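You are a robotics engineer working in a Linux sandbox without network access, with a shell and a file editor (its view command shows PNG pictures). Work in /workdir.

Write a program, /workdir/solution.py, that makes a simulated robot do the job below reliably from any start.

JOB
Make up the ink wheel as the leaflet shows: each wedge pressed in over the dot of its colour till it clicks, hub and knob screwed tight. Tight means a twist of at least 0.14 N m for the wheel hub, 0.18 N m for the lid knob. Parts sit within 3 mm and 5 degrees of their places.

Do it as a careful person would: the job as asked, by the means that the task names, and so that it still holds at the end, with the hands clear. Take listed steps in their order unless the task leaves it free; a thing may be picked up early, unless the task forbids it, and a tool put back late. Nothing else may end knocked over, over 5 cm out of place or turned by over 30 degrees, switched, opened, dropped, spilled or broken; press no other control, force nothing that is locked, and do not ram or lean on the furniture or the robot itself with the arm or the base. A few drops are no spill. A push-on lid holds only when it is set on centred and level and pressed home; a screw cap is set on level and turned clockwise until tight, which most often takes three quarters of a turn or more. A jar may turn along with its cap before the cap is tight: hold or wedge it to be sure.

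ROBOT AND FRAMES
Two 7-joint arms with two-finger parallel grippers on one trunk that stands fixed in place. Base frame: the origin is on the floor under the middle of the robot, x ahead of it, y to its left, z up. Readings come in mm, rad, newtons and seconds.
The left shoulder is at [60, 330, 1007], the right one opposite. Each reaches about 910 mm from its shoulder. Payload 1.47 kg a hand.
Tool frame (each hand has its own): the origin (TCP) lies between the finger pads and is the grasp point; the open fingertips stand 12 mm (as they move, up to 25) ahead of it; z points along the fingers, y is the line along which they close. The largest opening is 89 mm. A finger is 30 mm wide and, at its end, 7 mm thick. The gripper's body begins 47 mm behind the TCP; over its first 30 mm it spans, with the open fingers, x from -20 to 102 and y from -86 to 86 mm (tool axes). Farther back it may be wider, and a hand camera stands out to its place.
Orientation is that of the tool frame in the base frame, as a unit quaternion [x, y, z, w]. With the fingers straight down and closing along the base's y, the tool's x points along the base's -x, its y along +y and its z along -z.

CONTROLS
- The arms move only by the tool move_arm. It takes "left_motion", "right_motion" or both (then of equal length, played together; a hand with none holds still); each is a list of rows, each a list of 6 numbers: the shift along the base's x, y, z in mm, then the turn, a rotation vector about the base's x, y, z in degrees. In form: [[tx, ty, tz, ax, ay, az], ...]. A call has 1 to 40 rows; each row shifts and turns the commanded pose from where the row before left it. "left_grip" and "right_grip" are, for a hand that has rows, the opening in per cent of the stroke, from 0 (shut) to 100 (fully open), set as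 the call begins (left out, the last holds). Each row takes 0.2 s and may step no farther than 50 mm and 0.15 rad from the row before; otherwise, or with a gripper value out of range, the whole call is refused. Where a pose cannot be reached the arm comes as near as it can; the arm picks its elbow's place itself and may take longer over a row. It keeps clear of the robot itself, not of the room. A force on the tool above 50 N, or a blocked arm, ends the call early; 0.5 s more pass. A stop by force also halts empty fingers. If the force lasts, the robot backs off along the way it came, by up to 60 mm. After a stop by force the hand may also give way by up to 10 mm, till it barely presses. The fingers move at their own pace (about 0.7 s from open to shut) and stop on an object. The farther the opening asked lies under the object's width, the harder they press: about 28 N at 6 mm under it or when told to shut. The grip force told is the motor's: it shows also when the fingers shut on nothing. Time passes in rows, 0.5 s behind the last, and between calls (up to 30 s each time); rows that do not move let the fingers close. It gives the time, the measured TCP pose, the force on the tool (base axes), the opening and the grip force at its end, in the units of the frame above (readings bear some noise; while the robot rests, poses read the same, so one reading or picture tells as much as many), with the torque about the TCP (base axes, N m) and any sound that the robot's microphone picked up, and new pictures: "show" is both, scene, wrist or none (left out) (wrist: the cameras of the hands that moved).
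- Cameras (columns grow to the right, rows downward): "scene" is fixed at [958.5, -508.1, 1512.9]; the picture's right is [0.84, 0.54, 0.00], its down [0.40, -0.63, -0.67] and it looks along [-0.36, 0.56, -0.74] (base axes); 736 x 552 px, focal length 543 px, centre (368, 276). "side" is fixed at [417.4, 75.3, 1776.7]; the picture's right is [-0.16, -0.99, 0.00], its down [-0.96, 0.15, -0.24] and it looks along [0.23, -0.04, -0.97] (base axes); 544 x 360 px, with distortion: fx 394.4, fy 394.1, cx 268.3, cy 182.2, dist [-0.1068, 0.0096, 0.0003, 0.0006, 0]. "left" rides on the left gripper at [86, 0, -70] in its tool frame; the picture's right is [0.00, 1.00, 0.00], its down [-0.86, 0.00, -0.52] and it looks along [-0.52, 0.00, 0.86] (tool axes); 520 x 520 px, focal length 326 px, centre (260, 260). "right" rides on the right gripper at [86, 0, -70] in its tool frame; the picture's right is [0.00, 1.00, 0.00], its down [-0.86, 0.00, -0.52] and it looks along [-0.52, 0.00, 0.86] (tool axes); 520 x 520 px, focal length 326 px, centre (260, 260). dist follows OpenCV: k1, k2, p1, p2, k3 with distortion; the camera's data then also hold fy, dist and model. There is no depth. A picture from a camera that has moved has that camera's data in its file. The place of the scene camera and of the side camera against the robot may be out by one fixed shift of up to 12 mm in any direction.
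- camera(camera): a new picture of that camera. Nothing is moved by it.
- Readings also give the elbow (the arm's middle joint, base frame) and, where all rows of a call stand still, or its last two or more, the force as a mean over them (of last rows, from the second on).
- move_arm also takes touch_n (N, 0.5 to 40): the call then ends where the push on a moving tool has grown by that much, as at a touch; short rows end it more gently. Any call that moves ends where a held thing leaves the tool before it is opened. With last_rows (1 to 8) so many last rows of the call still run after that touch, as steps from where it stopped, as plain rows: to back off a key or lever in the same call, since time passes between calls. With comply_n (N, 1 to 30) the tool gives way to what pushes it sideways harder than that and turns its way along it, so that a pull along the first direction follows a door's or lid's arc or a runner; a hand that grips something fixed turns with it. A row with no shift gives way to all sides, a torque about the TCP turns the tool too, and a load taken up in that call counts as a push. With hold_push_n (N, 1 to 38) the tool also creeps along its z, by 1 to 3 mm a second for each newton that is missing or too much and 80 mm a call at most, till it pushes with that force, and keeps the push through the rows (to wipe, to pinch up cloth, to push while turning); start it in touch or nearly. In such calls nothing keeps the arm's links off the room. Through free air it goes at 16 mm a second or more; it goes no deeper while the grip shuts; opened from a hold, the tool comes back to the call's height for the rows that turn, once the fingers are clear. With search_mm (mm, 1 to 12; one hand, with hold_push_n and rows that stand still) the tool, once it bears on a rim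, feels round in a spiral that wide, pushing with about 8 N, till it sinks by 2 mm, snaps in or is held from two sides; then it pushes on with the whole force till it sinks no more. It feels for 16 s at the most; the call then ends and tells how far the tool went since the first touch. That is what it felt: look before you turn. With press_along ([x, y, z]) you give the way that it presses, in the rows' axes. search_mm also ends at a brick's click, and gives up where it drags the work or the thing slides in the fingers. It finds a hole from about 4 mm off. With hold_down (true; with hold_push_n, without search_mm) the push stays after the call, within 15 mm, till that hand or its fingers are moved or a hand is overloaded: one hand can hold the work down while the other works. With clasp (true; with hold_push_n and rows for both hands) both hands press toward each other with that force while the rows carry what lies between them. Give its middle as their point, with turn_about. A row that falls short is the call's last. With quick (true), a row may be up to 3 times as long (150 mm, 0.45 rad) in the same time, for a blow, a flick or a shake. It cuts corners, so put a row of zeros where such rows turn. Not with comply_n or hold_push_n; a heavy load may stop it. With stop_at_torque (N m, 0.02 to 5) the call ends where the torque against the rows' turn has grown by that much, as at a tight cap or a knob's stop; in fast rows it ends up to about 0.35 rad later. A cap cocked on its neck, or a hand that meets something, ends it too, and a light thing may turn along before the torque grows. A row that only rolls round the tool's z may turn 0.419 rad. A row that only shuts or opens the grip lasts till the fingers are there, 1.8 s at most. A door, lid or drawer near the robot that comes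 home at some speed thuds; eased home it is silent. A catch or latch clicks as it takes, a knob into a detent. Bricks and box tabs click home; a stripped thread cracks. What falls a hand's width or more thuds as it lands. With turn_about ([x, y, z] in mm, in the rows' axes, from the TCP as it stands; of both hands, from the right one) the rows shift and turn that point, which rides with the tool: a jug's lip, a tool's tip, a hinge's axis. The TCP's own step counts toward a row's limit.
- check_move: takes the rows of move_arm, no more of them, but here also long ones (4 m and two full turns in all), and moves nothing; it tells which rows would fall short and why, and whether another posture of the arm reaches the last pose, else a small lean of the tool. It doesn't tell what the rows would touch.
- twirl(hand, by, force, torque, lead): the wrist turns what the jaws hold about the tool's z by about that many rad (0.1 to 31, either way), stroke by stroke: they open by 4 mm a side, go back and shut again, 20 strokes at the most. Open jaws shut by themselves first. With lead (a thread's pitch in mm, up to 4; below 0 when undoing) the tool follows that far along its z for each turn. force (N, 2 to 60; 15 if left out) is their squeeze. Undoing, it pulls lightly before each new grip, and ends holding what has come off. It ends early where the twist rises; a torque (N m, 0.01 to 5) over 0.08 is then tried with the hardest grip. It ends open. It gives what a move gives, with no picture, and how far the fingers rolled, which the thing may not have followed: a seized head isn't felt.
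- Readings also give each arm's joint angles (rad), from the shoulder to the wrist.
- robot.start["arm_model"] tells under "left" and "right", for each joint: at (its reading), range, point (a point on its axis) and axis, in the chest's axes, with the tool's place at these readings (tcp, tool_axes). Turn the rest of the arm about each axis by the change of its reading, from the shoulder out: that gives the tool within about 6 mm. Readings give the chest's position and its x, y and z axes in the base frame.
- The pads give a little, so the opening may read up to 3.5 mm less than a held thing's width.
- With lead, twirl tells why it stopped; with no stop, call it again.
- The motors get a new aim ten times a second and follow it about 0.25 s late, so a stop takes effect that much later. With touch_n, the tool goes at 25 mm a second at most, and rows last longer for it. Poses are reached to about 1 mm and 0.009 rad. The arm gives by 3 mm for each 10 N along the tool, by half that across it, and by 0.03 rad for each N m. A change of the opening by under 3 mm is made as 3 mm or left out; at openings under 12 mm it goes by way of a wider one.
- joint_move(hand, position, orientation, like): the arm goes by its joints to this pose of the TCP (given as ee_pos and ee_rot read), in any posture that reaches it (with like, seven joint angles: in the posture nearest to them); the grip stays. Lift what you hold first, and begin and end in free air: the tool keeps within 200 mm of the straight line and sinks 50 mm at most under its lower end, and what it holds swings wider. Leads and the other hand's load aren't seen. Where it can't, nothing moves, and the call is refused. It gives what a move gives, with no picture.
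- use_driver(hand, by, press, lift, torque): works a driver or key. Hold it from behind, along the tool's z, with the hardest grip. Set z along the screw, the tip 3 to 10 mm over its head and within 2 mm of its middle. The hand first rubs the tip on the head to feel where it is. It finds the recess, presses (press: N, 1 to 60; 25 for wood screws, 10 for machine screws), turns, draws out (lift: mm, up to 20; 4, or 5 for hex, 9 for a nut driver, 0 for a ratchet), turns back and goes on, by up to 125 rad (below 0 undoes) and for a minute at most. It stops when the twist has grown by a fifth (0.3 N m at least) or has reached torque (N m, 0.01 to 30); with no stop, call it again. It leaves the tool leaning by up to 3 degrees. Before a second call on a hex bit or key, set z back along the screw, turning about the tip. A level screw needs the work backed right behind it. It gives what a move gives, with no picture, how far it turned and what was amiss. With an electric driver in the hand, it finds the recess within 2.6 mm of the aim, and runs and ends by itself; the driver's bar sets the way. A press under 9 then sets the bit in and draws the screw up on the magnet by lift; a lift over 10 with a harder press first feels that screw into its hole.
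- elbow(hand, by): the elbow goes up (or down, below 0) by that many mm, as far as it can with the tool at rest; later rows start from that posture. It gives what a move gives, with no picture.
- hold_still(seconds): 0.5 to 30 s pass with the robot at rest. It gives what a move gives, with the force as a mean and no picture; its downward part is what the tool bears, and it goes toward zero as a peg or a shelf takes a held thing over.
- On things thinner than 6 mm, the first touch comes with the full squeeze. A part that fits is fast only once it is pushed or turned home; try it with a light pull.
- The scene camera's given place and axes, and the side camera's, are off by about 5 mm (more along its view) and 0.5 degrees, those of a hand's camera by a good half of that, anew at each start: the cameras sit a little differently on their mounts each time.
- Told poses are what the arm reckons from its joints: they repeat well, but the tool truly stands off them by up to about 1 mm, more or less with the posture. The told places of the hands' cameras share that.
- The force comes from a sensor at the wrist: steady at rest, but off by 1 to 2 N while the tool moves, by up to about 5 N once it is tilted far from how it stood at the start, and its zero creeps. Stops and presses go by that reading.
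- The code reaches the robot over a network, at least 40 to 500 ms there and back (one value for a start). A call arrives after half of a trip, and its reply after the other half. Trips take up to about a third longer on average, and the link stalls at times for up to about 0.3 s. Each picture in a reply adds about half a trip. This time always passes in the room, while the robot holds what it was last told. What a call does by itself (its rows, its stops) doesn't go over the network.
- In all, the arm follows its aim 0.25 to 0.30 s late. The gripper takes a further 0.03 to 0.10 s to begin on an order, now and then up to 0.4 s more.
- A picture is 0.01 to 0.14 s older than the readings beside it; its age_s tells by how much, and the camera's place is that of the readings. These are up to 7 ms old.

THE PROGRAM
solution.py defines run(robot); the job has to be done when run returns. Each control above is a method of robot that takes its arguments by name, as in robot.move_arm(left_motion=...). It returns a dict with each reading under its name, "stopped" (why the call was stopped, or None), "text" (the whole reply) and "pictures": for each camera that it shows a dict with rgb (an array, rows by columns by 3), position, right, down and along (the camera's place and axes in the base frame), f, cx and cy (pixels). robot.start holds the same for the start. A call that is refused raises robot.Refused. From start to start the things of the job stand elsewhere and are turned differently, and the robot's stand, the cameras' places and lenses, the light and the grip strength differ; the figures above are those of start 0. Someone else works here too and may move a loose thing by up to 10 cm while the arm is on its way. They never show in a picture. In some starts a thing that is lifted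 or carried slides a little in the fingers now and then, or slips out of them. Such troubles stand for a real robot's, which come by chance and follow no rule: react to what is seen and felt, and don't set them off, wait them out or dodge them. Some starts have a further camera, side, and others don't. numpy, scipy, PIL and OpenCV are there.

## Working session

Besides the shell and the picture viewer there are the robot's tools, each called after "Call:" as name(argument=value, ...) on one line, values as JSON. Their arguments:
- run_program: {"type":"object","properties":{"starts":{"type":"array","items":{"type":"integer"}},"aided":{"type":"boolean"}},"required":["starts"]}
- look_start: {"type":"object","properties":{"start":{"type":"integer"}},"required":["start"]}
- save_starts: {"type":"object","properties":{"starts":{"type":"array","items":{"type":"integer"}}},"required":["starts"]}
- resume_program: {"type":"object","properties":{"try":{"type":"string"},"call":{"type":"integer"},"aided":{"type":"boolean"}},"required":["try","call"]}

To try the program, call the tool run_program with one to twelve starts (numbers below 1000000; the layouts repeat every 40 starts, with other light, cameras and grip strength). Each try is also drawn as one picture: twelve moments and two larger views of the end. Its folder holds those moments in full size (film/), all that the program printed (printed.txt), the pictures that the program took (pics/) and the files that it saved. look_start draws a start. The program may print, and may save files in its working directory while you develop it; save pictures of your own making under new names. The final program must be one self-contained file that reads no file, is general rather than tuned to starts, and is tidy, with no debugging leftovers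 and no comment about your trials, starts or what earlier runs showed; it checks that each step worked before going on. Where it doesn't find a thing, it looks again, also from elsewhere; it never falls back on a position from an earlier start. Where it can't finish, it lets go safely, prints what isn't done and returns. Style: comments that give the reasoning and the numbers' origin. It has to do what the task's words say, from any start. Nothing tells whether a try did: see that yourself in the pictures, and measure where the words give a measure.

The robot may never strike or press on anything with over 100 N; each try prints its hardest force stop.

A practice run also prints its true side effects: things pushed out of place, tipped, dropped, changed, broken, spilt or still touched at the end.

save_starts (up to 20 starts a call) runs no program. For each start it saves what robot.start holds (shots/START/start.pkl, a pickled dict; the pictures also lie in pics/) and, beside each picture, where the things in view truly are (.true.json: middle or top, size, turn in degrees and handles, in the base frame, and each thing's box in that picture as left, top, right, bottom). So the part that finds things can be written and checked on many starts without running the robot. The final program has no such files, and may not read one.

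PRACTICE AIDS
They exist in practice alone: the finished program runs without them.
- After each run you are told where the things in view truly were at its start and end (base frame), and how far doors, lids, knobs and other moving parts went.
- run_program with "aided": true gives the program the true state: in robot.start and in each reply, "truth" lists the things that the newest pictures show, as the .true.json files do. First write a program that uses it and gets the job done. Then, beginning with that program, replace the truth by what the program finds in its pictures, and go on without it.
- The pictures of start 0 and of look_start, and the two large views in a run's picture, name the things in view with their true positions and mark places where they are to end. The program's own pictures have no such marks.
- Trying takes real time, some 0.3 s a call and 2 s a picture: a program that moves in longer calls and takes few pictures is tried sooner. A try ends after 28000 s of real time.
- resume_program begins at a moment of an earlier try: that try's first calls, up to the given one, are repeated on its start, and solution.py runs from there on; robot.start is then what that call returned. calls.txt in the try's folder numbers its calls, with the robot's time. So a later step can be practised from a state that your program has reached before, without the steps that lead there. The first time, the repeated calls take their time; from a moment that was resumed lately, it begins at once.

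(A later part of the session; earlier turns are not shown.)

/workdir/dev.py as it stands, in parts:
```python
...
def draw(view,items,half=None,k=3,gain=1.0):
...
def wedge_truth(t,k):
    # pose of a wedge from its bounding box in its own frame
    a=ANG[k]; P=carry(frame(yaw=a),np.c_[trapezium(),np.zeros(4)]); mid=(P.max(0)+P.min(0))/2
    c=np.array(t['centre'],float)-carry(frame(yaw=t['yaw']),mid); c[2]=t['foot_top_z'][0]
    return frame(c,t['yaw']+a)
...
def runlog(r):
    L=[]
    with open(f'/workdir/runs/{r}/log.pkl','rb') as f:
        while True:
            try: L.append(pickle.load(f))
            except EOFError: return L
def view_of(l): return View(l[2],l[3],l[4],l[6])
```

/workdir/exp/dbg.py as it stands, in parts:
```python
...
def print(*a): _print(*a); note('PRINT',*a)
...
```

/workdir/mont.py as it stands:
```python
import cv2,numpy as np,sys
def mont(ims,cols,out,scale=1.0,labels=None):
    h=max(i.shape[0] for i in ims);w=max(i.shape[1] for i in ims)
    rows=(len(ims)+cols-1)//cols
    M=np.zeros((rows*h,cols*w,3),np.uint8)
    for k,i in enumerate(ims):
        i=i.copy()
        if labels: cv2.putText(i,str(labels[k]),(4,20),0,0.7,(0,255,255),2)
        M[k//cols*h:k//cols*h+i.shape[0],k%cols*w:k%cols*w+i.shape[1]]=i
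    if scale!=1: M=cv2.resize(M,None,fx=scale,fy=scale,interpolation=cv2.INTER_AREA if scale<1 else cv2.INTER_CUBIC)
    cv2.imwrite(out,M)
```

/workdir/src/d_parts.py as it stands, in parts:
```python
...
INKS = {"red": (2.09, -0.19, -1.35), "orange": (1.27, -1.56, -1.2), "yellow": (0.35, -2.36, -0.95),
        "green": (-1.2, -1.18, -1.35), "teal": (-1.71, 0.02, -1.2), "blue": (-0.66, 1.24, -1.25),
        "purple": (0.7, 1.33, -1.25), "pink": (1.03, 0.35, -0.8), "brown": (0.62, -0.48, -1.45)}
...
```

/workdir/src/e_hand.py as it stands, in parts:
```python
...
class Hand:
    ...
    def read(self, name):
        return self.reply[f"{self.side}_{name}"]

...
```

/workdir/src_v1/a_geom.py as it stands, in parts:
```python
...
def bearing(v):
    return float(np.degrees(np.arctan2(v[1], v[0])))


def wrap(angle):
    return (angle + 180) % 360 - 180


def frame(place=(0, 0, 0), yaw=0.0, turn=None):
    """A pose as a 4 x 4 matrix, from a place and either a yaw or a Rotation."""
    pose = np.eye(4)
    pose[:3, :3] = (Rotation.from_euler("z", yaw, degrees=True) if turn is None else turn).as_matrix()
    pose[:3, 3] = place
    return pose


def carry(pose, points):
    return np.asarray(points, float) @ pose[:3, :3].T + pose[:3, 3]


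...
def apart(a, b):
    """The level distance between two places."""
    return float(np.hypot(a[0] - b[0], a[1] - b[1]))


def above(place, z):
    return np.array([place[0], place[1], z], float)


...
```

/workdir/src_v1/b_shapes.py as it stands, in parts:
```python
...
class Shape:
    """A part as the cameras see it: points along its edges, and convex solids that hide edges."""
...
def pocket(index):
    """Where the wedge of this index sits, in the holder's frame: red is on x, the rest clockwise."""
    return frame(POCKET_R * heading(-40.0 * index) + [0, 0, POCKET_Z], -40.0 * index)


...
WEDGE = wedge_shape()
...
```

```bash
cd /workdir; sed -n 421,900p src/f_job.py
```

```text
            self.track_holder(view, part.shape.at(view.tool @ hand.load))
            if apart(before, self.holder[:3, 3]) < 8:
                break
        tool = seat() @ np.linalg.inv(hand.load)
        if self.ease_of(hand, tool) < -SPARE / 2:
            raise Setback("its place is out of reach")
        return tool

    # The wedges

    def set_wedge(self, part):
        pose = self.find(part)
        off = np.linalg.inv(self.seat(part)) @ pose
        at_pocket = np.hypot(*off[:2, 3]) < 9 and abs(bearing(off[:, 0])) < 15 and tilt_of(off) < 20
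        # One that rests on the edge of its pocket is coaxed twice before it is taken out again.
        if not at_pocket or self.proud(part) > MISSED:
            if at_pocket and self.tries % 3:
                self.coax(part)
            else:
                self.take(part, pose)
                self.slide_in(part)
        self.press_wedge(part)
        self.fitted.append(part)

    def slide_in(self, part):
        """Lay the held wedge on the rim, 5 mm out from its seat, and push it in with the outer finger.

        The pocket has 0.45 mm of play, but out there the dividers leave 2 mm more and guide it in.
        """
        hand = self.left
        tool = self.hover(part, lambda: self.seat(part) @ LEAD_IN)
        # The inner finger is wider than the wedge's narrow end, so it has to stay over the neighbours.
        place = above(tool[:3, 3], SEATED_TOP + tip_length(part.width) + 2)
        if hand.home_in(place, 7, yaw_and_lean(tool)[0], force=2):
            note("touched", hand.place - place)
            hand.move(hand.aim + [0, 0, 1.5])
        note("released at", hand.place - place)
        part.place = self.seat(part)[:3, 3]
        hand.release(part.width + 10)
        # 5 mm up to the wedge, 2.5 by which its top tips away, 5 to its seat, and 0.5 to spare.
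        outward = self.seat(part)[:3, 0]
        hand.move(hand.aim - 13 * outward, pace=2)
        hand.move(hand.aim + 4 * outward + [0, 0, 3], pace=3)
        hand.move(hand.aim + [0, 0, 12], pace=6)

    def feel(self, hand, place, yaw):
        """How far above a place the shut fingertips meet something; they stay in touch."""
        tool = place + [0, 0, tip_length(0)]
        if apart(hand.aim, tool) > 45:
            self.travel(hand, tool + [0, 0, 15], yaw, gap=0)
        hand.move(above(hand.aim, tool[2] + 15), gap=0, pace=6)
        hand.move(tool + [0, 0, 15], yaw)
        hand.touch(tool[2] - 4, 2)
        note("felt", place, hand.place[2] - tool[2])
        return hand.place[2] - tool[2]

    def across(self, hand, place, direction):
        """The yaw that lays the fingers' broad side across a direction."""
        return min((direction + side for side in (90, -90)), key=lambda yaw: abs(hand.roll(place, yaw) - 180))

    def proud(self, part):
        """How far a wedge stands over the height of one that is pressed home."""
        hand, top = self.left, carry(self.seat(part), [4, 0, WEDGE_TOP])
        return self.feel(hand, top, hand.yaw if apart(hand.aim, top) < 45 else hand.yaw_at(top, 180))

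    def coax(self, part):
        """Feel which side of a wedge rests high, and push that side toward the pocket's middle."""
        hand, corners = self.left, carry(self.seat(part), np.c_[trapezium(), np.full(4, WEDGE_TOP)])
        sides = []
        for a, b in zip(corners, np.roll(corners, -1, 0)):
            edge, outward = (a + b) / 2, bearing(b - a) - 90
            yaw = self.across(hand, edge, outward)
            sides.append((self.feel(hand, edge + 2 * heading(outward), yaw), outward, yaw, edge))
        _, outward, yaw, edge = max(sides, key=lambda side: side[0])
        note("coax", outward - bearing(self.seat(part)[:, 0]))
        # The shut fingers are 14 mm thick. They pass just over a wedge that has dropped in,
        # and go 5 mm past the edge, since the high side's top leans inward by that much.
        self.feel(hand, edge + [0, 0, 6.5] + 16 * heading(outward), yaw)
        hand.move(hand.aim - 14 * heading(outward), pace=2)

    def press_wedge(self, part):
        hand = self.left
        before = self.proud(part)
        if not -2.5 < before < MISSED:
            raise Setback("it did not drop into its pocket")
        clicked = hand.press(22) or hand.press(12)
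        note("press", clicked, hand.read("contact_force"))
        # To the touch it sinks by 1.1 mm as it clicks.
        clicked = clicked or before - self.proud(part) > 0.7
        hand.move(hand.aim + [0, 0, 18], pace=4)
        if not clicked:
            raise Setback("it did not click")

    # Hub, lid and knob

    def put_on(self, part):
        """Lower a part over the wheel's pin. If it lands on the pin's top, it is tried a little aside."""
        hand = self.right
        self.take(part, self.find(part))

        def on_top():
            return frame(self.holder[:3, 3] + [0, 0, part.perch], hand.yaw_at(self.holder[:3, 3], 30) - 90)

        tool = self.hover(part, on_top)
        yaw, place = yaw_and_lean(tool)[0], tool[:3, 3]
        for radius, angle in [(0, 0)] + [(0.9, 60 * k) for k in range(6)] + [(1.8, 36 * k) for k in range(10)]:
            hand.home_in(place + radius * heading(angle) + [0, 0, 3], 6, yaw)
            hand.touch(place[2] - part.perch + part.seat - 3, 3)
            foot = part.perch + hand.place[2] - place[2]
            note("lowered", part.name, radius, angle, hand.place - place, foot)
            # Hub and knob stop on their threads, 4 mm over their seats.
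            if abs(foot - part.seat - 4 * bool(part.torque)) < 2.5:
                self.let_go(part)
                self.fitted.append(part)
                return
        raise Setback("it did not go over the pin")

    def regrip(self, part, roll):
        """Open, turn the wrist back and grip anew; gives the torque sensor's zero."""
        hand = self.right
        axis = above(hand.place, TABLE + part.seat + part.screw_tip + tip_length(part.width))
        hand.grip(part.width + 9)
        hand.resync()
        hand.move(axis + [0, 0, 12])
        if hand.home_in(axis, 5, hand.yaw_at(axis, roll)):
            raise Setback("the fingers landed on something")
        zero = hand.read("torque")[2]
        hand.grip(0)
        note("regrip", hand.place - axis, hand.gap, hand.read("contact_force"), zero)
        if abs(hand.gap - part.width) > 3:
            raise Setback("the fingers did not close on it")
        # The arm gives outward under each push and takes the wheel along: draw it back.
        hand.move(above(self.holder[:3, 3], axis[2]))
        return zero

    def screw_on(self, part):
        """Run the part down in long strokes, then tighten it slowly."""
        hand = self.right
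        self.view_holder(hand)
        over = above(self.holder[:3, 3], self.cruise())
        self.travel(hand, over, hand.yaw_at(over, 30), gap=part.width + 9)
        pushes, snug, twist = [11, 10, 13, 9, 12, 15, 11, 10], False, 0
        for _ in range(16):
            zero = self.regrip(part, 120 if snug else 30)
            if snug:
                twist = max(twist, hand.tighten(pushes[0], part.torque + 0.06, zero))
                snug = twist > 0.1
                pushes = pushes[snug:]
            else:
                snug = hand.spin()
            if twist >= part.torque + 0.06 or not pushes:
                break
        hand.grip(part.width + 9)
        hand.resync()
        hand.move(hand.aim + [0, 0, 30], pace=6)
        if twist < part.torque + 0.02:
            raise Setback("it did not get tight")
        height = self.feel(hand, self.holder[:3, 3] + [0, 0, part.seat + part.top], hand.yaw)
        hand.move(hand.aim + [0, 0, 15], pace=6)
        if abs(height) > 2.2:
            raise Setback("it is not down on its seat")

    # The whole job

    def recover(self):
        """After a setback: put down what is still held, and get the fingers open and clear."""
        for hand in (self.left, self.right):
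            part = hand.held
            if part is not None:
                part.place = above(carry(hand.pose, hand.load[:3, 3]), TRAY)
                hand.release(part.width - 10)
                if hand.gap > part.width - 6:
                    hand.held = part
                    self.put_down(part)
            if hand.aim[2] < self.cruise() - 5:
                hand.grip(hand.gap + 6)
                hand.move(above(hand.aim, self.cruise()), pace=10)

    def steps(self):
        hub, lid, knob = (self.parts[name] for name in ("hub", "lid", "knob"))
        return ([("press in", self.set_wedge, self.parts[name]) for name in LEAFLET]
                + [("put on", self.put_on, hub), ("tighten", self.screw_on, hub), ("put on", self.put_on, lid),
                   ("put on", self.put_on, knob), ("tighten", self.screw_on, knob)])

    def perform(self, step, part):
        for self.tries in range(9):
            try:
                self.recover()
                if not self.loose_parts() and not self.fitted:
                    self.take_stock()
                self.ready_holder(part)
                return step(part)
            except Setback as setback:
                print(f"{part.name}: {setback}")
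        raise Stuck(f"no luck with the {part.name}")

    def withdraw(self):
        for _ in range(3):
            try:
                self.recover()
                for hand in (self.left, self.right):
                    self.park(hand)
                return
            except Setback as setback:
                print(f"withdrawing: {setback}")


def run(robot):
    job = Job(robot)
    steps = job.steps()
    try:
        while steps:
            job.perform(*steps[0][1:])
            steps.pop(0)
        print("The ink wheel is made up.")
    except (Stuck, robot.Refused) as reason:
        print(f"Stopped: {reason}. Not done: " + ", ".join(f"{verb} the {part.name}" for verb, _, part in steps))
    note(job)
    job.withdraw()
```

```bash
cd /workdir; cat a5.py; ls runs/ | tail -20; ls runs/023_start3; grep -n -i "felt\|PRINT\|coax\|released\|in hand" runs/023_start3/notes.txt | head -120
```

```text
exec(open('dev.py').read())
np.set_printoptions(suppress=True,precision=1,linewidth=200)
rows=[]
for r,idx in (('022_start1',(60,61,63,64,66,67,69,70)),('022_start6',(62,63,65,66,68,69,71,72)),('022_start24',(57,58,60,61,63,64,64,64))):
    L=runlog(r); row=[]
    for j in idx:
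        t=[t for t in L[j][5] if t['name']=='round pad holder'][0]; P=frame(above(t['centre'],750),t['yaw']+90)@pocket(6)
        w=min([t for t in L[j][5] if t['name']=='ink wedge'],key=lambda t:apart(t['centre'],P[:3,3]))
        print(r,j,'tilt',w['tilt'],w['foot_top_z'],'dyaw',wrap(w['yaw']-t['yaw']),carry(np.linalg.inv(P),wedge_truth(w,6)[:3,3]))
        row.append(draw(view_of(L[j]),[(WEDGE,P)],60,2,2.0))
    rows.append(np.hstack(row))
cv2.imwrite('v/miss.png',np.vstack(rows))
014_start6
015_start6
016_start6
017_start6
018_start6
019_start6
020_start6
021_start0
021_start1
021_start12
021_start24
022_start1
022_start24
022_start6
023_start11
023_start17
023_start27
023_start29
023_start3
023_start32
calls.txt
film
film.png
log.pkl
notes.txt
pics
printed.txt
solution.py
36:21 t199 in hand yellow wedge -0.17 0.48 38.10 true [-0.22  0.27 -0.1 ] tilt 0
38:21 t199 released at [ 0.03 -0.03  0.1 ]
39:21 t199 felt [654.77 -67.54 774.6 ] 1.80
53:26 t313 in hand orange wedge 0.49 0.56 38.10 true [0.05 0.43 0.4 ] tilt 1
55:26 t313 released at [-0.33 -0.15  0.2 ]
56:26 t313 felt [653.51 -16.67 774.6 ] 1.90
62:29 t370 in hand red wedge 0.13 0.43 38.10 true [-0.36  0.77  0.  ] tilt 0
65:29 t370 released at [-0.23 -0.42 -1.3 ]
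66:29 t370 felt [641.19 -45.15 774.6 ] 1.80
78:33 t453 PRINT blue wedge: it slipped out of the fingers
83:37 t503 in hand blue wedge 0.26 0.48 38.10 true [-0.11 -0.59  0.2 ] tilt 1
85:37 t503 released at [-0.04  0.    0.3 ]
86:37 t503 felt [671.07   4.88 774.6 ] 6.80
87:37 t503 PRINT blue wedge: it did not drop into its pocket
90:40 t534 felt [670.35   7.55 774.6 ] 8.10
91:40 t534 felt [686.88   8.43 774.6 ] 8.00
92:40 t534 felt [664.68  23.57 774.6 ] 5.80
93:40 t534 felt [656.95  -2.17 774.6 ] 8.00
94:40 t534 felt [678.7  -16.02 774.6 ] 0.70
95:40 t534 coax -110.00
96:40 t534 felt [700.88   8.31 781.1 ] -4.30
97:40 t534 felt [670.35   7.55 774.6 ] 8.60
98:40 t534 PRINT blue wedge: it did not drop into its pocket
104:46 t629 felt [669.44   7.4  774.6 ] 8.50
110:49 t696 in hand blue wedge -0.05 0.56 38.10 true [ 0.   -0.28  0.8 ] tilt 0
113:49 t696 released at [ 0.33 -0.26  0.1 ]
114:49 t696 felt [669.12   6.09 774.6 ] 1.90
125:56 t802 in hand teal wedge -0.10 0.46 38.10 true [-0.94  0.38  0.6 ] tilt 0
127:57 t804 in hand teal wedge 0.21 0.48 38.10 true [-0.49 -0.14  0.8 ] tilt 0
129:57 t804 released at [ 0.25  0.46 -0.3 ]
130:57 t804 felt [638.55  -8.82 774.6 ] 2.10
135:60 t864 in hand green wedge 0.29 0.47 38.10 true [-0.41  0.14  0.39] tilt 0
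137:60 t864 released at [ 0.57 -0.34 -0.6 ]
138:60 t864 felt [633.72 -40.7  774.6 ] 1.80
149:65 t960 in hand brown wedge 0.00 0.46 38.10 true [-0.68 -0.29  0.2 ] tilt 1
151:65 t960 released at [ 0.26 -0.22  0.4 ]
152:65 t960 felt [664.17  13.94 774.6 ] 6.60
153:65 t960 PRINT brown wedge: it did not drop into its pocket
156:68 t990 felt [663.4   15.89 774.6 ] 8.00
157:68 t990 felt [679.93  16.76 774.6 ] 8.20
158:68 t990 felt [657.73  31.92 774.6 ] 6.50
159:68 t990 felt [649.98   6.19 774.6 ] 7.90
160:68 t990 felt [671.72  -7.68 774.6 ] 0.60
161:68 t990 coax -110.00
162:68 t990 felt [693.93  16.63 781.1 ] -4.20
163:68 t990 felt [663.4   15.89 774.6 ] 2.00
168:71 t1087 in hand pink wedge -0.09 0.56 38.10 true [-0.29  0.17  0.39] tilt 0
170:71 t1087 released at [ 0.36  0.35 -0.5 ]
171:71 t1087 felt [638.74  -4.8  774.6 ] 1.70
176:74 t1141 in hand purple wedge 0.52 0.37 38.10 true [-0.07  0.99 -0.1 ] tilt 0
180:74 t1141 released at [-0.   -0.18 -0.4 ]
181:74 t1141 felt [633.04 -36.55 774.6 ] 2.00
188:77 t1222 in hand wheel hub -0.37 0.69 21.60 true [-0.28 -0.6   0.1 ] tilt 0
210:78 t1239 felt [679.49 -28.17 811.2 ] -3.40
211:78 t1239 PRINT wheel hub: it is not down on its seat
219:80 t1373 felt [679.26 -25.67 811.2 ] -3.70
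220:80 t1373 PRINT wheel hub: it is not down on its seat
228:82 t1418 felt [678.48 -23.5  811.2 ] -5.20
229:82 t1418 PRINT wheel hub: it is not down on its seat
237:84 t1464 felt [679.5  -22.52 811.2 ] -4.40
238:84 t1464 PRINT wheel hub: it is not down on its seat
246:86 t1510 felt [679.67 -20.14 811.2 ] -4.80
247:86 t1510 PRINT wheel hub: it is not down on its seat
256:88 t1558 felt [679.81 -17.23 811.2 ] -4.50
257:88 t1558 PRINT wheel hub: it is not down on its seat
265:90 t1606 felt [680.04 -15.56 811.2 ] -4.20
266:90 t1606 PRINT wheel hub: it is not down on its seat
274:92 t1651 felt [680.24 -13.86 811.2 ] -4.00
275:92 t1651 PRINT wheel hub: it is not down on its seat
284:94 t1698 felt [680.17 -11.12 811.2 ] -5.10
285:94 t1698 PRINT wheel hub: it is not down on its seat
286:94 t1698 PRINT Stopped: no luck with the wheel hub. Not done: tighten the wheel hub, put on the lid, put on the lid knob, tighten the lid knob
```

View /workdir/start0/pics/000_scene.png

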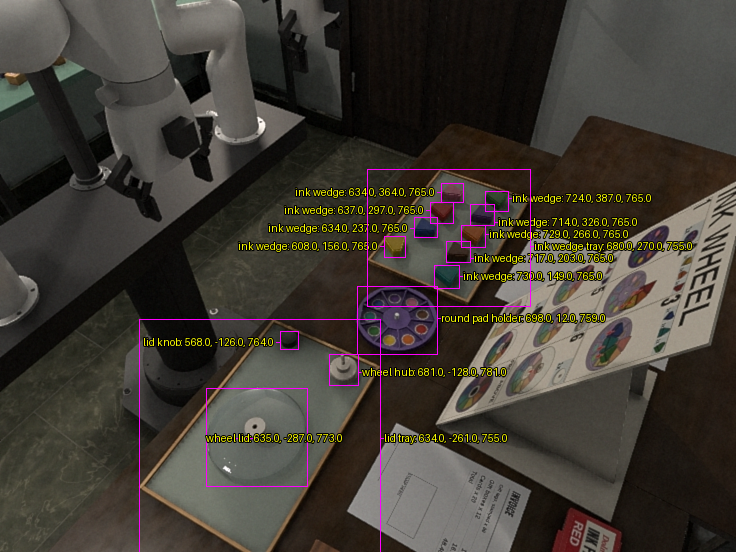

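```bash
cd /workdir; cat > a10.py <<'EOF'
exec(open('dev.py').read())
import re
np.set_printoptions(suppress=True,precision=1,linewidth=200)
names=list(INKS)
rows=[]
for r in ('023_start3','023_start17','023_start29','023_start32','023_start11'):
    L=runlog(r); N=open(f'runs/{r}/notes.txt').read().split('\n')
    for i,l in enumerate(N):
        if 'did not drop' in l and 'released' in N[i-2]:
            j=int(l.split()[0]); name=l.split()[3]; k=names.index(name)
            print(r,name,N[i-2],N[i-1])
            row=[]
            for jj in (j,j+1,j+2,j+3):
                t=[t for t in L[jj][5] if t['name']=='round pad holder'][0]; P=frame(above(t['centre'],750),t['yaw']+90)@pocket(k)
                w=min([t for t in L[jj][5] if t['name']=='ink wedge'],key=lambda t:apart(t['centre'],P[:3,3]))
                print('   ',jj,'holder',t['centre'],t['yaw'],'pocket dir',round(bearing(P[:,0])),'tilt',w['tilt'],w['foot_top_z'],'dyaw',wrap(w['yaw']-t['yaw']),carry(np.linalg.inv(P),wedge_truth(w,k)[:3,3]))
                row.append(draw(view_of(L[jj]),[(WEDGE,P)],60,2,2.0))
            rows.append(np.hstack(row))
cv2.imwrite('v/miss.png',np.vstack(rows))
EOF
python3 a10.py; grep -n -A14 "^.*" /dev/null; sed -n 1,5p runs/023_start3/calls.txt; grep -n "t50[0-9]\|50[0-9]\.\|51[0-9]\." runs/023_start3/calls.txt | cut -c1-260 | head -30
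```

```text
023_start3 blue 37 t503 released at [-0.04  0.    0.3 ] 37 t503 felt [671.07   4.88 774.6 ] 6.80
    37 holder [687.0, -40.0, 759.0] -140.0 pocket dir 110 tilt 1 [784.0, 805.0] dyaw 0.0 [ 5.5 -1.2 29.4]
    38 holder [686.0, -37.0, 759.0] -140.0 pocket dir 110 tilt 13 [754.0, 786.0] dyaw -1.0 [ 0.2 -1.3 -0.6]
    39 holder [686.0, -37.0, 759.0] -140.0 pocket dir 110 tilt 13 [754.0, 786.0] dyaw -1.0 [ 0.2 -1.3 -0.6]
    40 holder [686.0, -37.0, 759.0] -140.0 pocket dir 110 tilt 13 [754.0, 786.0] dyaw -1.0 [ 0.2 -1.3 -0.6]
023_start3 brown 65 t960 released at [ 0.26 -0.22  0.4 ] 65 t960 felt [664.17  13.94 774.6 ] 6.60
    65 holder [680.0, -31.0, 759.0] -20.0 pocket dir 110 tilt 1 [785.0, 805.0] dyaw 0.0 [ 4.6 -0.8 30.4]
    66 holder [679.0, -29.0, 759.0] -20.0 pocket dir 110 tilt 13 [753.0, 788.0] dyaw 0.0 [ 0.2 -1.3 -1.6]
    67 holder [679.0, -29.0, 759.0] -20.0 pocket dir 110 tilt 13 [753.0, 788.0] dyaw 0.0 [ 0.2 -1.3 -1.6]
    68 holder [679.0, -29.0, 759.0] -20.0 pocket dir 110 tilt 13 [753.0, 788.0] dyaw 0.0 [ 0.2 -1.3 -1.6]
023_start17 yellow 19 t225 released at [0.09 0.65 0.6 ] 19 t225 felt [679.81  13.11 774.6 ] 6.70
    19 holder [697.0, -31.0, 759.0] 100.0 pocket dir 110 tilt 0 [801.0, 822.0] dyaw 0.0 [ 4.1  2.6 46.4]
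    20 holder [696.0, -27.0, 759.0] 101.0 pocket dir 111 tilt 13 [754.0, 785.0] dyaw 0.0 [ 0.7  0.9 -0.6]
    21 holder [696.0, -27.0, 759.0] 101.0 pocket dir 111 tilt 13 [754.0, 785.0] dyaw 0.0 [ 0.7  0.9 -0.6]
    22 holder [696.0, -27.0, 759.0] 101.0 pocket dir 111 tilt 13 [754.0, 785.0] dyaw 0.0 [ 0.7  0.9 -0.6]
023_start17 blue 33 t581 released at [-0.45  0.37  0.1 ] 33 t581 felt [677.2   18.47 774.6 ] 6.50
    33 holder [694.0, -25.0, 759.0] -139.0 pocket dir 111 tilt 0 [785.0, 805.0] dyaw 0.0 [ 4.3  0.4 30.4]
    34 holder [693.0, -23.0, 759.0] -139.0 pocket dir 111 tilt 13 [754.0, 786.0] dyaw -1.0 [-0.5 -0.8 -0.6]
    35 holder [693.0, -23.0, 759.0] -139.0 pocket dir 111 tilt 13 [754.0, 786.0] dyaw -1.0 [-0.5 -0.8 -0.6]
    36 holder [693.0, -23.0, 759.0] -139.0 pocket dir 111 tilt 13 [754.0, 786.0] dyaw -1.0 [-0.5 -0.8 -0.6]
023_start17 brown 47 t912 released at [0.4  0.29 0.7 ] 47 t912 felt [670.81  24.27 774.6 ] 6.50
    47 holder [688.0, -20.0, 759.0] -19.0 pocket dir 111 tilt 0 [784.0, 805.0] dyaw 0.0 [ 4.4  0.5 29.4]
    48 holder [686.0, -18.0, 759.0] -20.0 pocket dir 110 tilt 13 [753.0, 788.0] dyaw 1.0 [ 0.5 -0.5 -1.6]
    49 holder [686.0, -18.0, 759.0] -20.0 pocket dir 110 tilt 13 [753.0, 788.0] dyaw 1.0 [ 0.5 -0.5 -1.6]
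    50 holder [686.0, -18.0, 759.0] -20.0 pocket dir 110 tilt 13 [753.0, 788.0] dyaw 1.0 [ 0.5 -0.5 -1.6]
023_start29 blue 28 t366 released at [-0.45  0.31  1.5 ] 28 t366 felt [662.88  36.03 774.6 ] 6.90
    28 holder [680.0, -8.0, 759.0] -139.0 pocket dir 111 tilt 1 [785.0, 806.0] dyaw 0.0 [ 5.2  0.1 30.4]
    29 holder [679.0, -6.0, 759.0] -139.0 pocket dir 111 tilt 14 [754.0, 787.0] dyaw 0.0 [ 0.7 -0.3 -0.6]
    30 holder [679.0, -6.0, 759.0] -139.0 pocket dir 111 tilt 14 [754.0, 787.0] dyaw 0.0 [ 0.7 -0.3 -0.6]
    31 holder [679.0, -6.0, 759.0] -139.0 pocket dir 111 tilt 14 [754.0, 787.0] dyaw 0.0 [ 0.7 -0.3 -0.6]
1 0.8 s move_arm
2 6.1 s move_arm
3 11.7 s move_arm
4 12.9 s move_arm
5 13.7 s move_arm
255:255 500.3 s move_arm
256:256 502.5 s move_arm
257:257 503.3 s move_arm
258:258 504.9 s move_arm
259:259 506.9 s move_arm
260:260 507.9 s move_arm
261:261 509.9 s move_arm
262:262 511.0 s move_arm
263:263 512.0 s move_arm
264:264 513.3 s move_arm
265:265 514.2 s move_arm
266:266 517.3 s move_arm
267:267 518.3 s move_arm
268:268 519.9 s move_arm
753:753 1501.7 s move_arm
754:754 1503.0 s move_arm
755:755 1503.8 s move_arm
756:756 1506.2 s move_arm
757:757 1507.0 s move_arm
758:758 1508.9 s move_arm
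759:759 1509.7 s move_arm
760:760 1515.2 s move_arm
761:761 1516.0 s move_arm
762:762 1517.6 s move_arm
763:763 1519.2 s move_arm
```

```bash
cd /workdir; grep -H -B3 -A3 "slipped\|has slid" runs/02[1-3]*/notes.txt | cut -c1-220 | head -120
```

```text
runs/022_start1/notes.txt-13 t112 inspect yellow wedge 0.66 [539.55 134.19 754.83  -0.09] 1.14 0.54 0.54
runs/022_start1/notes.txt-13 t112 off [ 0.18 -0.78 -0.8 ]
runs/022_start1/notes.txt-13 t112 pinch yellow wedge 37.80 [-0.38 -0.22  0.9   0.11]
runs/022_start1/notes.txt:13 t112 PRINT yellow wedge: it slipped out of the fingers
runs/022_start1/notes.txt-14 t141 holder [614.9  -37.71 750.06  -6.34] 0.73 7
runs/022_start1/notes.txt-14 t141 ERR 0
runs/022_start1/notes.txt-16 t153 inspect yellow wedge 0.36 [589.16  -6.1  760.51 -55.34] 0.76 0.66 0.66
--
runs/022_start6/notes.txt-29 t382 off [-1.17  1.55  0.6 ]
runs/022_start6/notes.txt-29 t382 pinch blue wedge 38.00 [ 0.04 -0.18 -0.1   0.2 ]
runs/022_start6/notes.txt-30 t406 in hand blue wedge -3.27 0.30 36.80 true [-0.35  0.12 -5.4 ] tilt 4
runs/022_start6/notes.txt:30 t406 PRINT blue wedge: it has slid in the fingers
runs/022_start6/notes.txt:30 t406 PRINT blue wedge: it slipped out of the fingers
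runs/022_start6/notes.txt-31 t414 holder [637.7   -3.8  750.1  -47.71] 0.64 9
runs/022_start6/notes.txt-31 t414 ERR 0
runs/022_start6/notes.txt-33 t428 inspect blue wedge 0.45 [618.37  38.95 759.34 141.46] 1.13 0.47 0.46
--
runs/023_start17/notes.txt-69 t1608 regrip [0.2  0.4  0.41] 22.00 [-0.4, -0.6, 0.1] 0.00
runs/023_start17/notes.txt-69 t1608 tighten 11 [0.   0.15 0.21] -0.60 28.40 []
runs/023_start17/notes.txt-69 t1608 fell short right [677.8  -7.8 836.2] [-2.2 -1.8 -9.3] 25.65 125.74 [0.375, 0.984, 0.206, 0.97, -0.187, 1.206, -0.862] [-0.4, -0.4, 0.0]
runs/023_start17/notes.txt:69 t1608 PRINT wheel hub: it slipped out of the fingers
runs/023_start17/notes.txt-70 t1649 holder [676.36  -7.93 750.51  60.33] 0.48 9
runs/023_start17/notes.txt-71 t1652 holder [676.32  -8.14 750.51  60.32] 0.50 9
runs/023_start17/notes.txt-71 t1652 regrip [-0.4   0.    0.71] 22.00 [-0.3, -0.7, 0.2] -0.02
--
runs/023_start27/notes.txt-14 t144 inspect yellow wedge 0.71 [634.71 150.88 755.09 -35.3 ] 2.22 0.67 0.67
runs/023_start27/notes.txt-14 t144 off [-0.98 -1.61 -0.6 ]
runs/023_start27/notes.txt-14 t144 pinch yellow wedge 38.00 [-0.12 -0.19  0.6   0.02]
runs/023_start27/notes.txt:14 t144 PRINT yellow wedge: it slipped out of the fingers
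runs/023_start27/notes.txt-15 t174 holder [ 659.47  -45.54  749.97 -172.2 ] 0.86 9
runs/023_start27/notes.txt-17 t184 lead yellow wedge 0.02 [643.81  43.5  757.45 -82.92]
runs/023_start27/notes.txt-17 t184 lead yellow wedge 0.02 [643.76  43.8  759.06 -82.93]
--
runs/023_start3/notes.txt-33 t453 inspect blue wedge 0.69 [ 664.48  205.04  754.2  -173.93] 1.88 0.73 0.73
runs/023_start3/notes.txt-33 t453 off [-0.66 -0.23 -0.1 ]
runs/023_start3/notes.txt-33 t453 pinch blue wedge 38.10 [-0.64  0.07 -0.4   0.24]
runs/023_start3/notes.txt:33 t453 PRINT blue wedge: it slipped out of the fingers
runs/023_start3/notes.txt-34 t475 holder [687.13 -39.48 749.91 -50.43] 0.69 9
runs/023_start3/notes.txt-36 t486 inspect blue wedge 0.56 [663.68 160.69 754.62 165.93] 3.69 0.64 0.64
runs/023_start3/notes.txt-36 t486 off [ 0.45 -0.72  0.1 ]
```

View /workdir/v/miss.png

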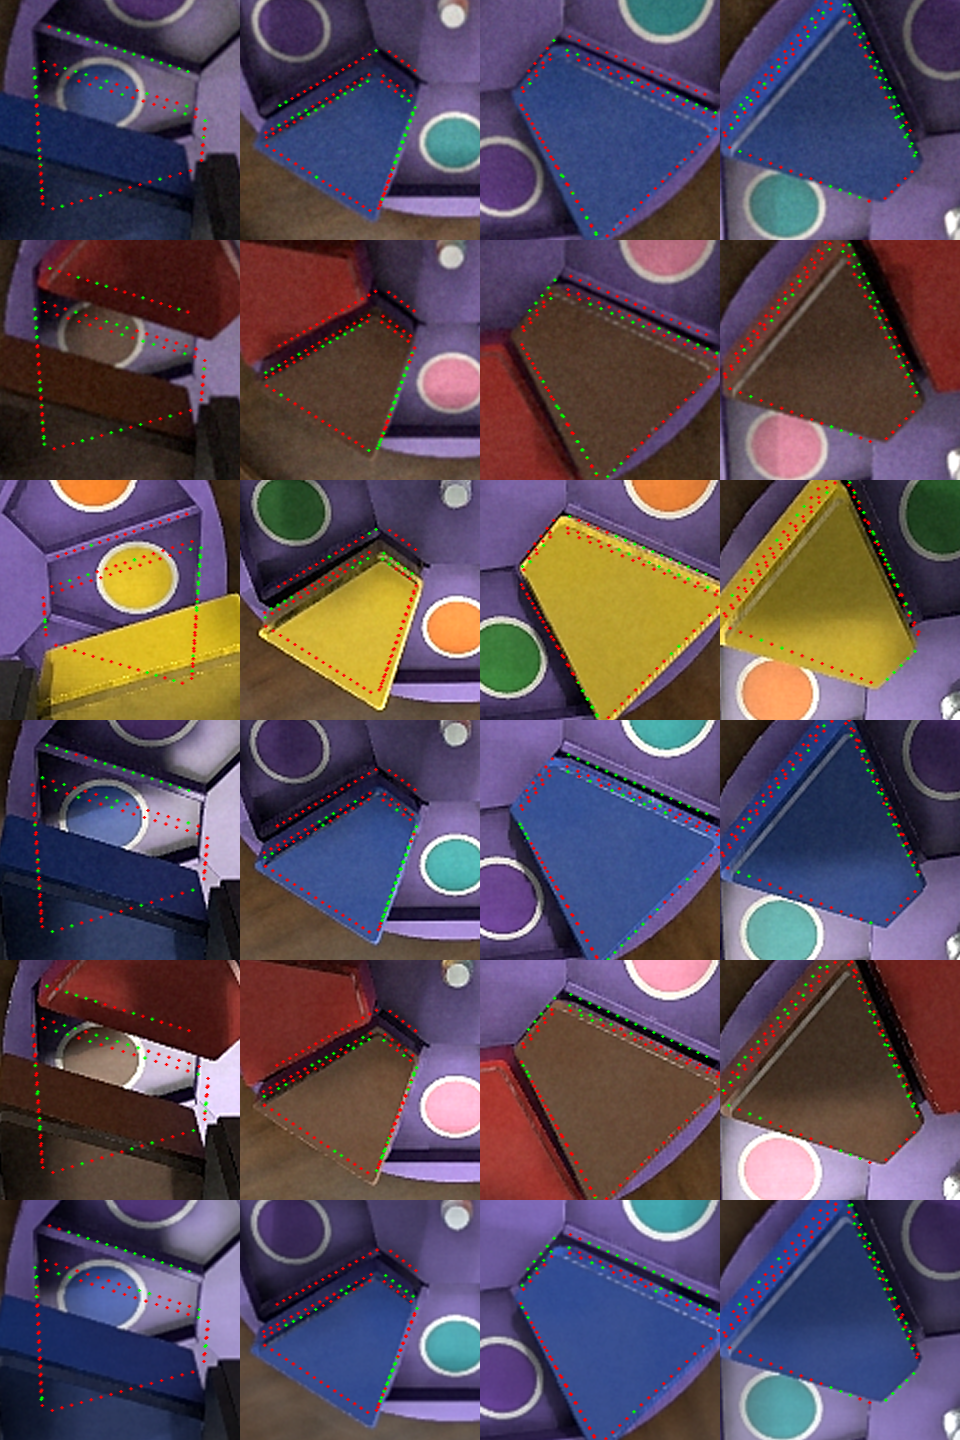

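```bash
cd /workdir; cat > a11.py <<'EOF'
exec(open('dev.py').read())
np.set_printoptions(suppress=True,precision=1,linewidth=200)
L=runlog('023_start27')
print(len(L))
ims=[]
for j,l in enumerate(L):
    if j<15: continue
    W=[t for t in l[5] if t['name']=='ink wedge' and t['centre'][1]<100]
    if not W: continue
    v=view_of(l); c=np.array(W[0]['centre'],float)
    d=np.linalg.norm(v.eye-c)
    print(j,round(d),W[0] if j<17 else '')
    if d<230 and len(ims)<6:
        ims.append(draw(v,[(Shape([[0,0,10]],[[1,0,0]]),frame(c-[0,0,10]))],90,2,2.0))
cv2.imwrite('v/t27.png',np.hstack(ims))
EOF
python3 a11.py | head -40; sed -n '/slipped/,$p' runs/023_start27/notes.txt | head -30
```

```text
36
15 212 {'name': 'ink wedge', 'centre': [642.0, 51.0, 771.0], 'size': [42.0, 41.0, 20.0], 'yaw': -64.0, 'tilt': 90, 'foot_top_z': [743.0, 799.0]}
16 146 {'name': 'ink wedge', 'centre': [642.0, 51.0, 771.0], 'size': [42.0, 41.0, 20.0], 'yaw': -64.0, 'tilt': 90, 'foot_top_z': [743.0, 799.0]}
17 321 
18 389 
19 434 
20 319 
21 329 
22 538 
23 364 
24 374 
25 320 
26 389 
27 154 
28 151 
29 434 
30 320 
31 330 
32 536 
33 363 
34 375 
35 148 
14 t144 PRINT yellow wedge: it slipped out of the fingers
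15 t174 holder [ 659.47  -45.54  749.97 -172.2 ] 0.86 9
17 t184 lead yellow wedge 0.02 [643.81  43.5  757.45 -82.92]
17 t184 lead yellow wedge 0.02 [643.76  43.8  759.06 -82.93]
18 t187 lead yellow wedge 0.21 [643.52  58.09 760.25 -63.45]
18 t187 lead yellow wedge 0.15 [643.16  45.1  750.87 -63.5 ]
20 t194 lead yellow wedge 0.02 [645.06  41.84 764.73 -83.81]
20 t194 lead yellow wedge 0.02 [645.06  41.83 764.7  -83.79]
21 t197 lead yellow wedge 0.02 [642.87  -2.11 755.85 108.  ]
21 t197 lead yellow wedge 0.00 [652.02  54.05 752.24 109.53]
23 t207 lead yellow wedge 0.05 [643.83  52.59 762.13 -90.86]
23 t207 lead yellow wedge 0.02 [647.28  57.79 756.09 -88.78]
24 t213 lead yellow wedge 0.06 [643.98  31.91 754.19 177.95]
24 t213 lead yellow wedge 0.05 [644.79  34.22 749.75 177.13]
25 t218 lead yellow wedge 0.02 [643.77  43.03 755.05 -82.83]
25 t218 lead yellow wedge 0.02 [643.78  43.   755.04 -82.76]
26 t221 lead yellow wedge 0.17 [644.52  59.19 765.5  -63.66]
26 t221 jump left [ 400.  400. 1000.] [-0.5  0.4  0. ] [-0.202, -0.44, -0.002, 2.368, 0.0, 1.211, -0.002] []
26 t221 jump left [550.4   59.79 930.  ] [ 0.5   0.91 -0.4 ] [0.497, 0.328, 0.005, 1.726, -0.003, 1.084, 0.0] []
27 t235 lead yellow wedge 0.10 [644.41  46.61 752.61 -71.65]
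30 t246 lead yellow wedge 0.02 [645.09  41.46 759.87 -83.42]
30 t246 lead yellow wedge 0.02 [645.08  41.49 760.57 -83.36]
31 t249 lead yellow wedge 0.02 [642.91  -2.29 755.28 107.87]
31 t249 lead yellow wedge 0.01 [642.58  51.94 751.21 -41.41]
33 t257 lead yellow wedge 0.03 [642.87  51.04 758.58 -91.74]
33 t257 lead yellow wedge 0.01 [646.47  57.26 754.34 -88.  ]
34 t261 lead yellow wedge 0.05 [644.02  33.13 752.07 178.36]
35 t266 lead yellow wedge 0.04 [643.44  30.93 756.16 178.31]
35 t266 PRINT Stopped: the yellow wedge is not to be seen. Not done: press in the yellow wedge, press in the orange wedge, press in the red wedge, press in the blue wedge, press in the teal wedge, press in the green wedge, press in the brown wedge, press in the pink wedge, press in the purple wedge, put on the wheel hub, tighten the wheel hub, put on the lid, put on the lid knob, tighten the lid knob
```

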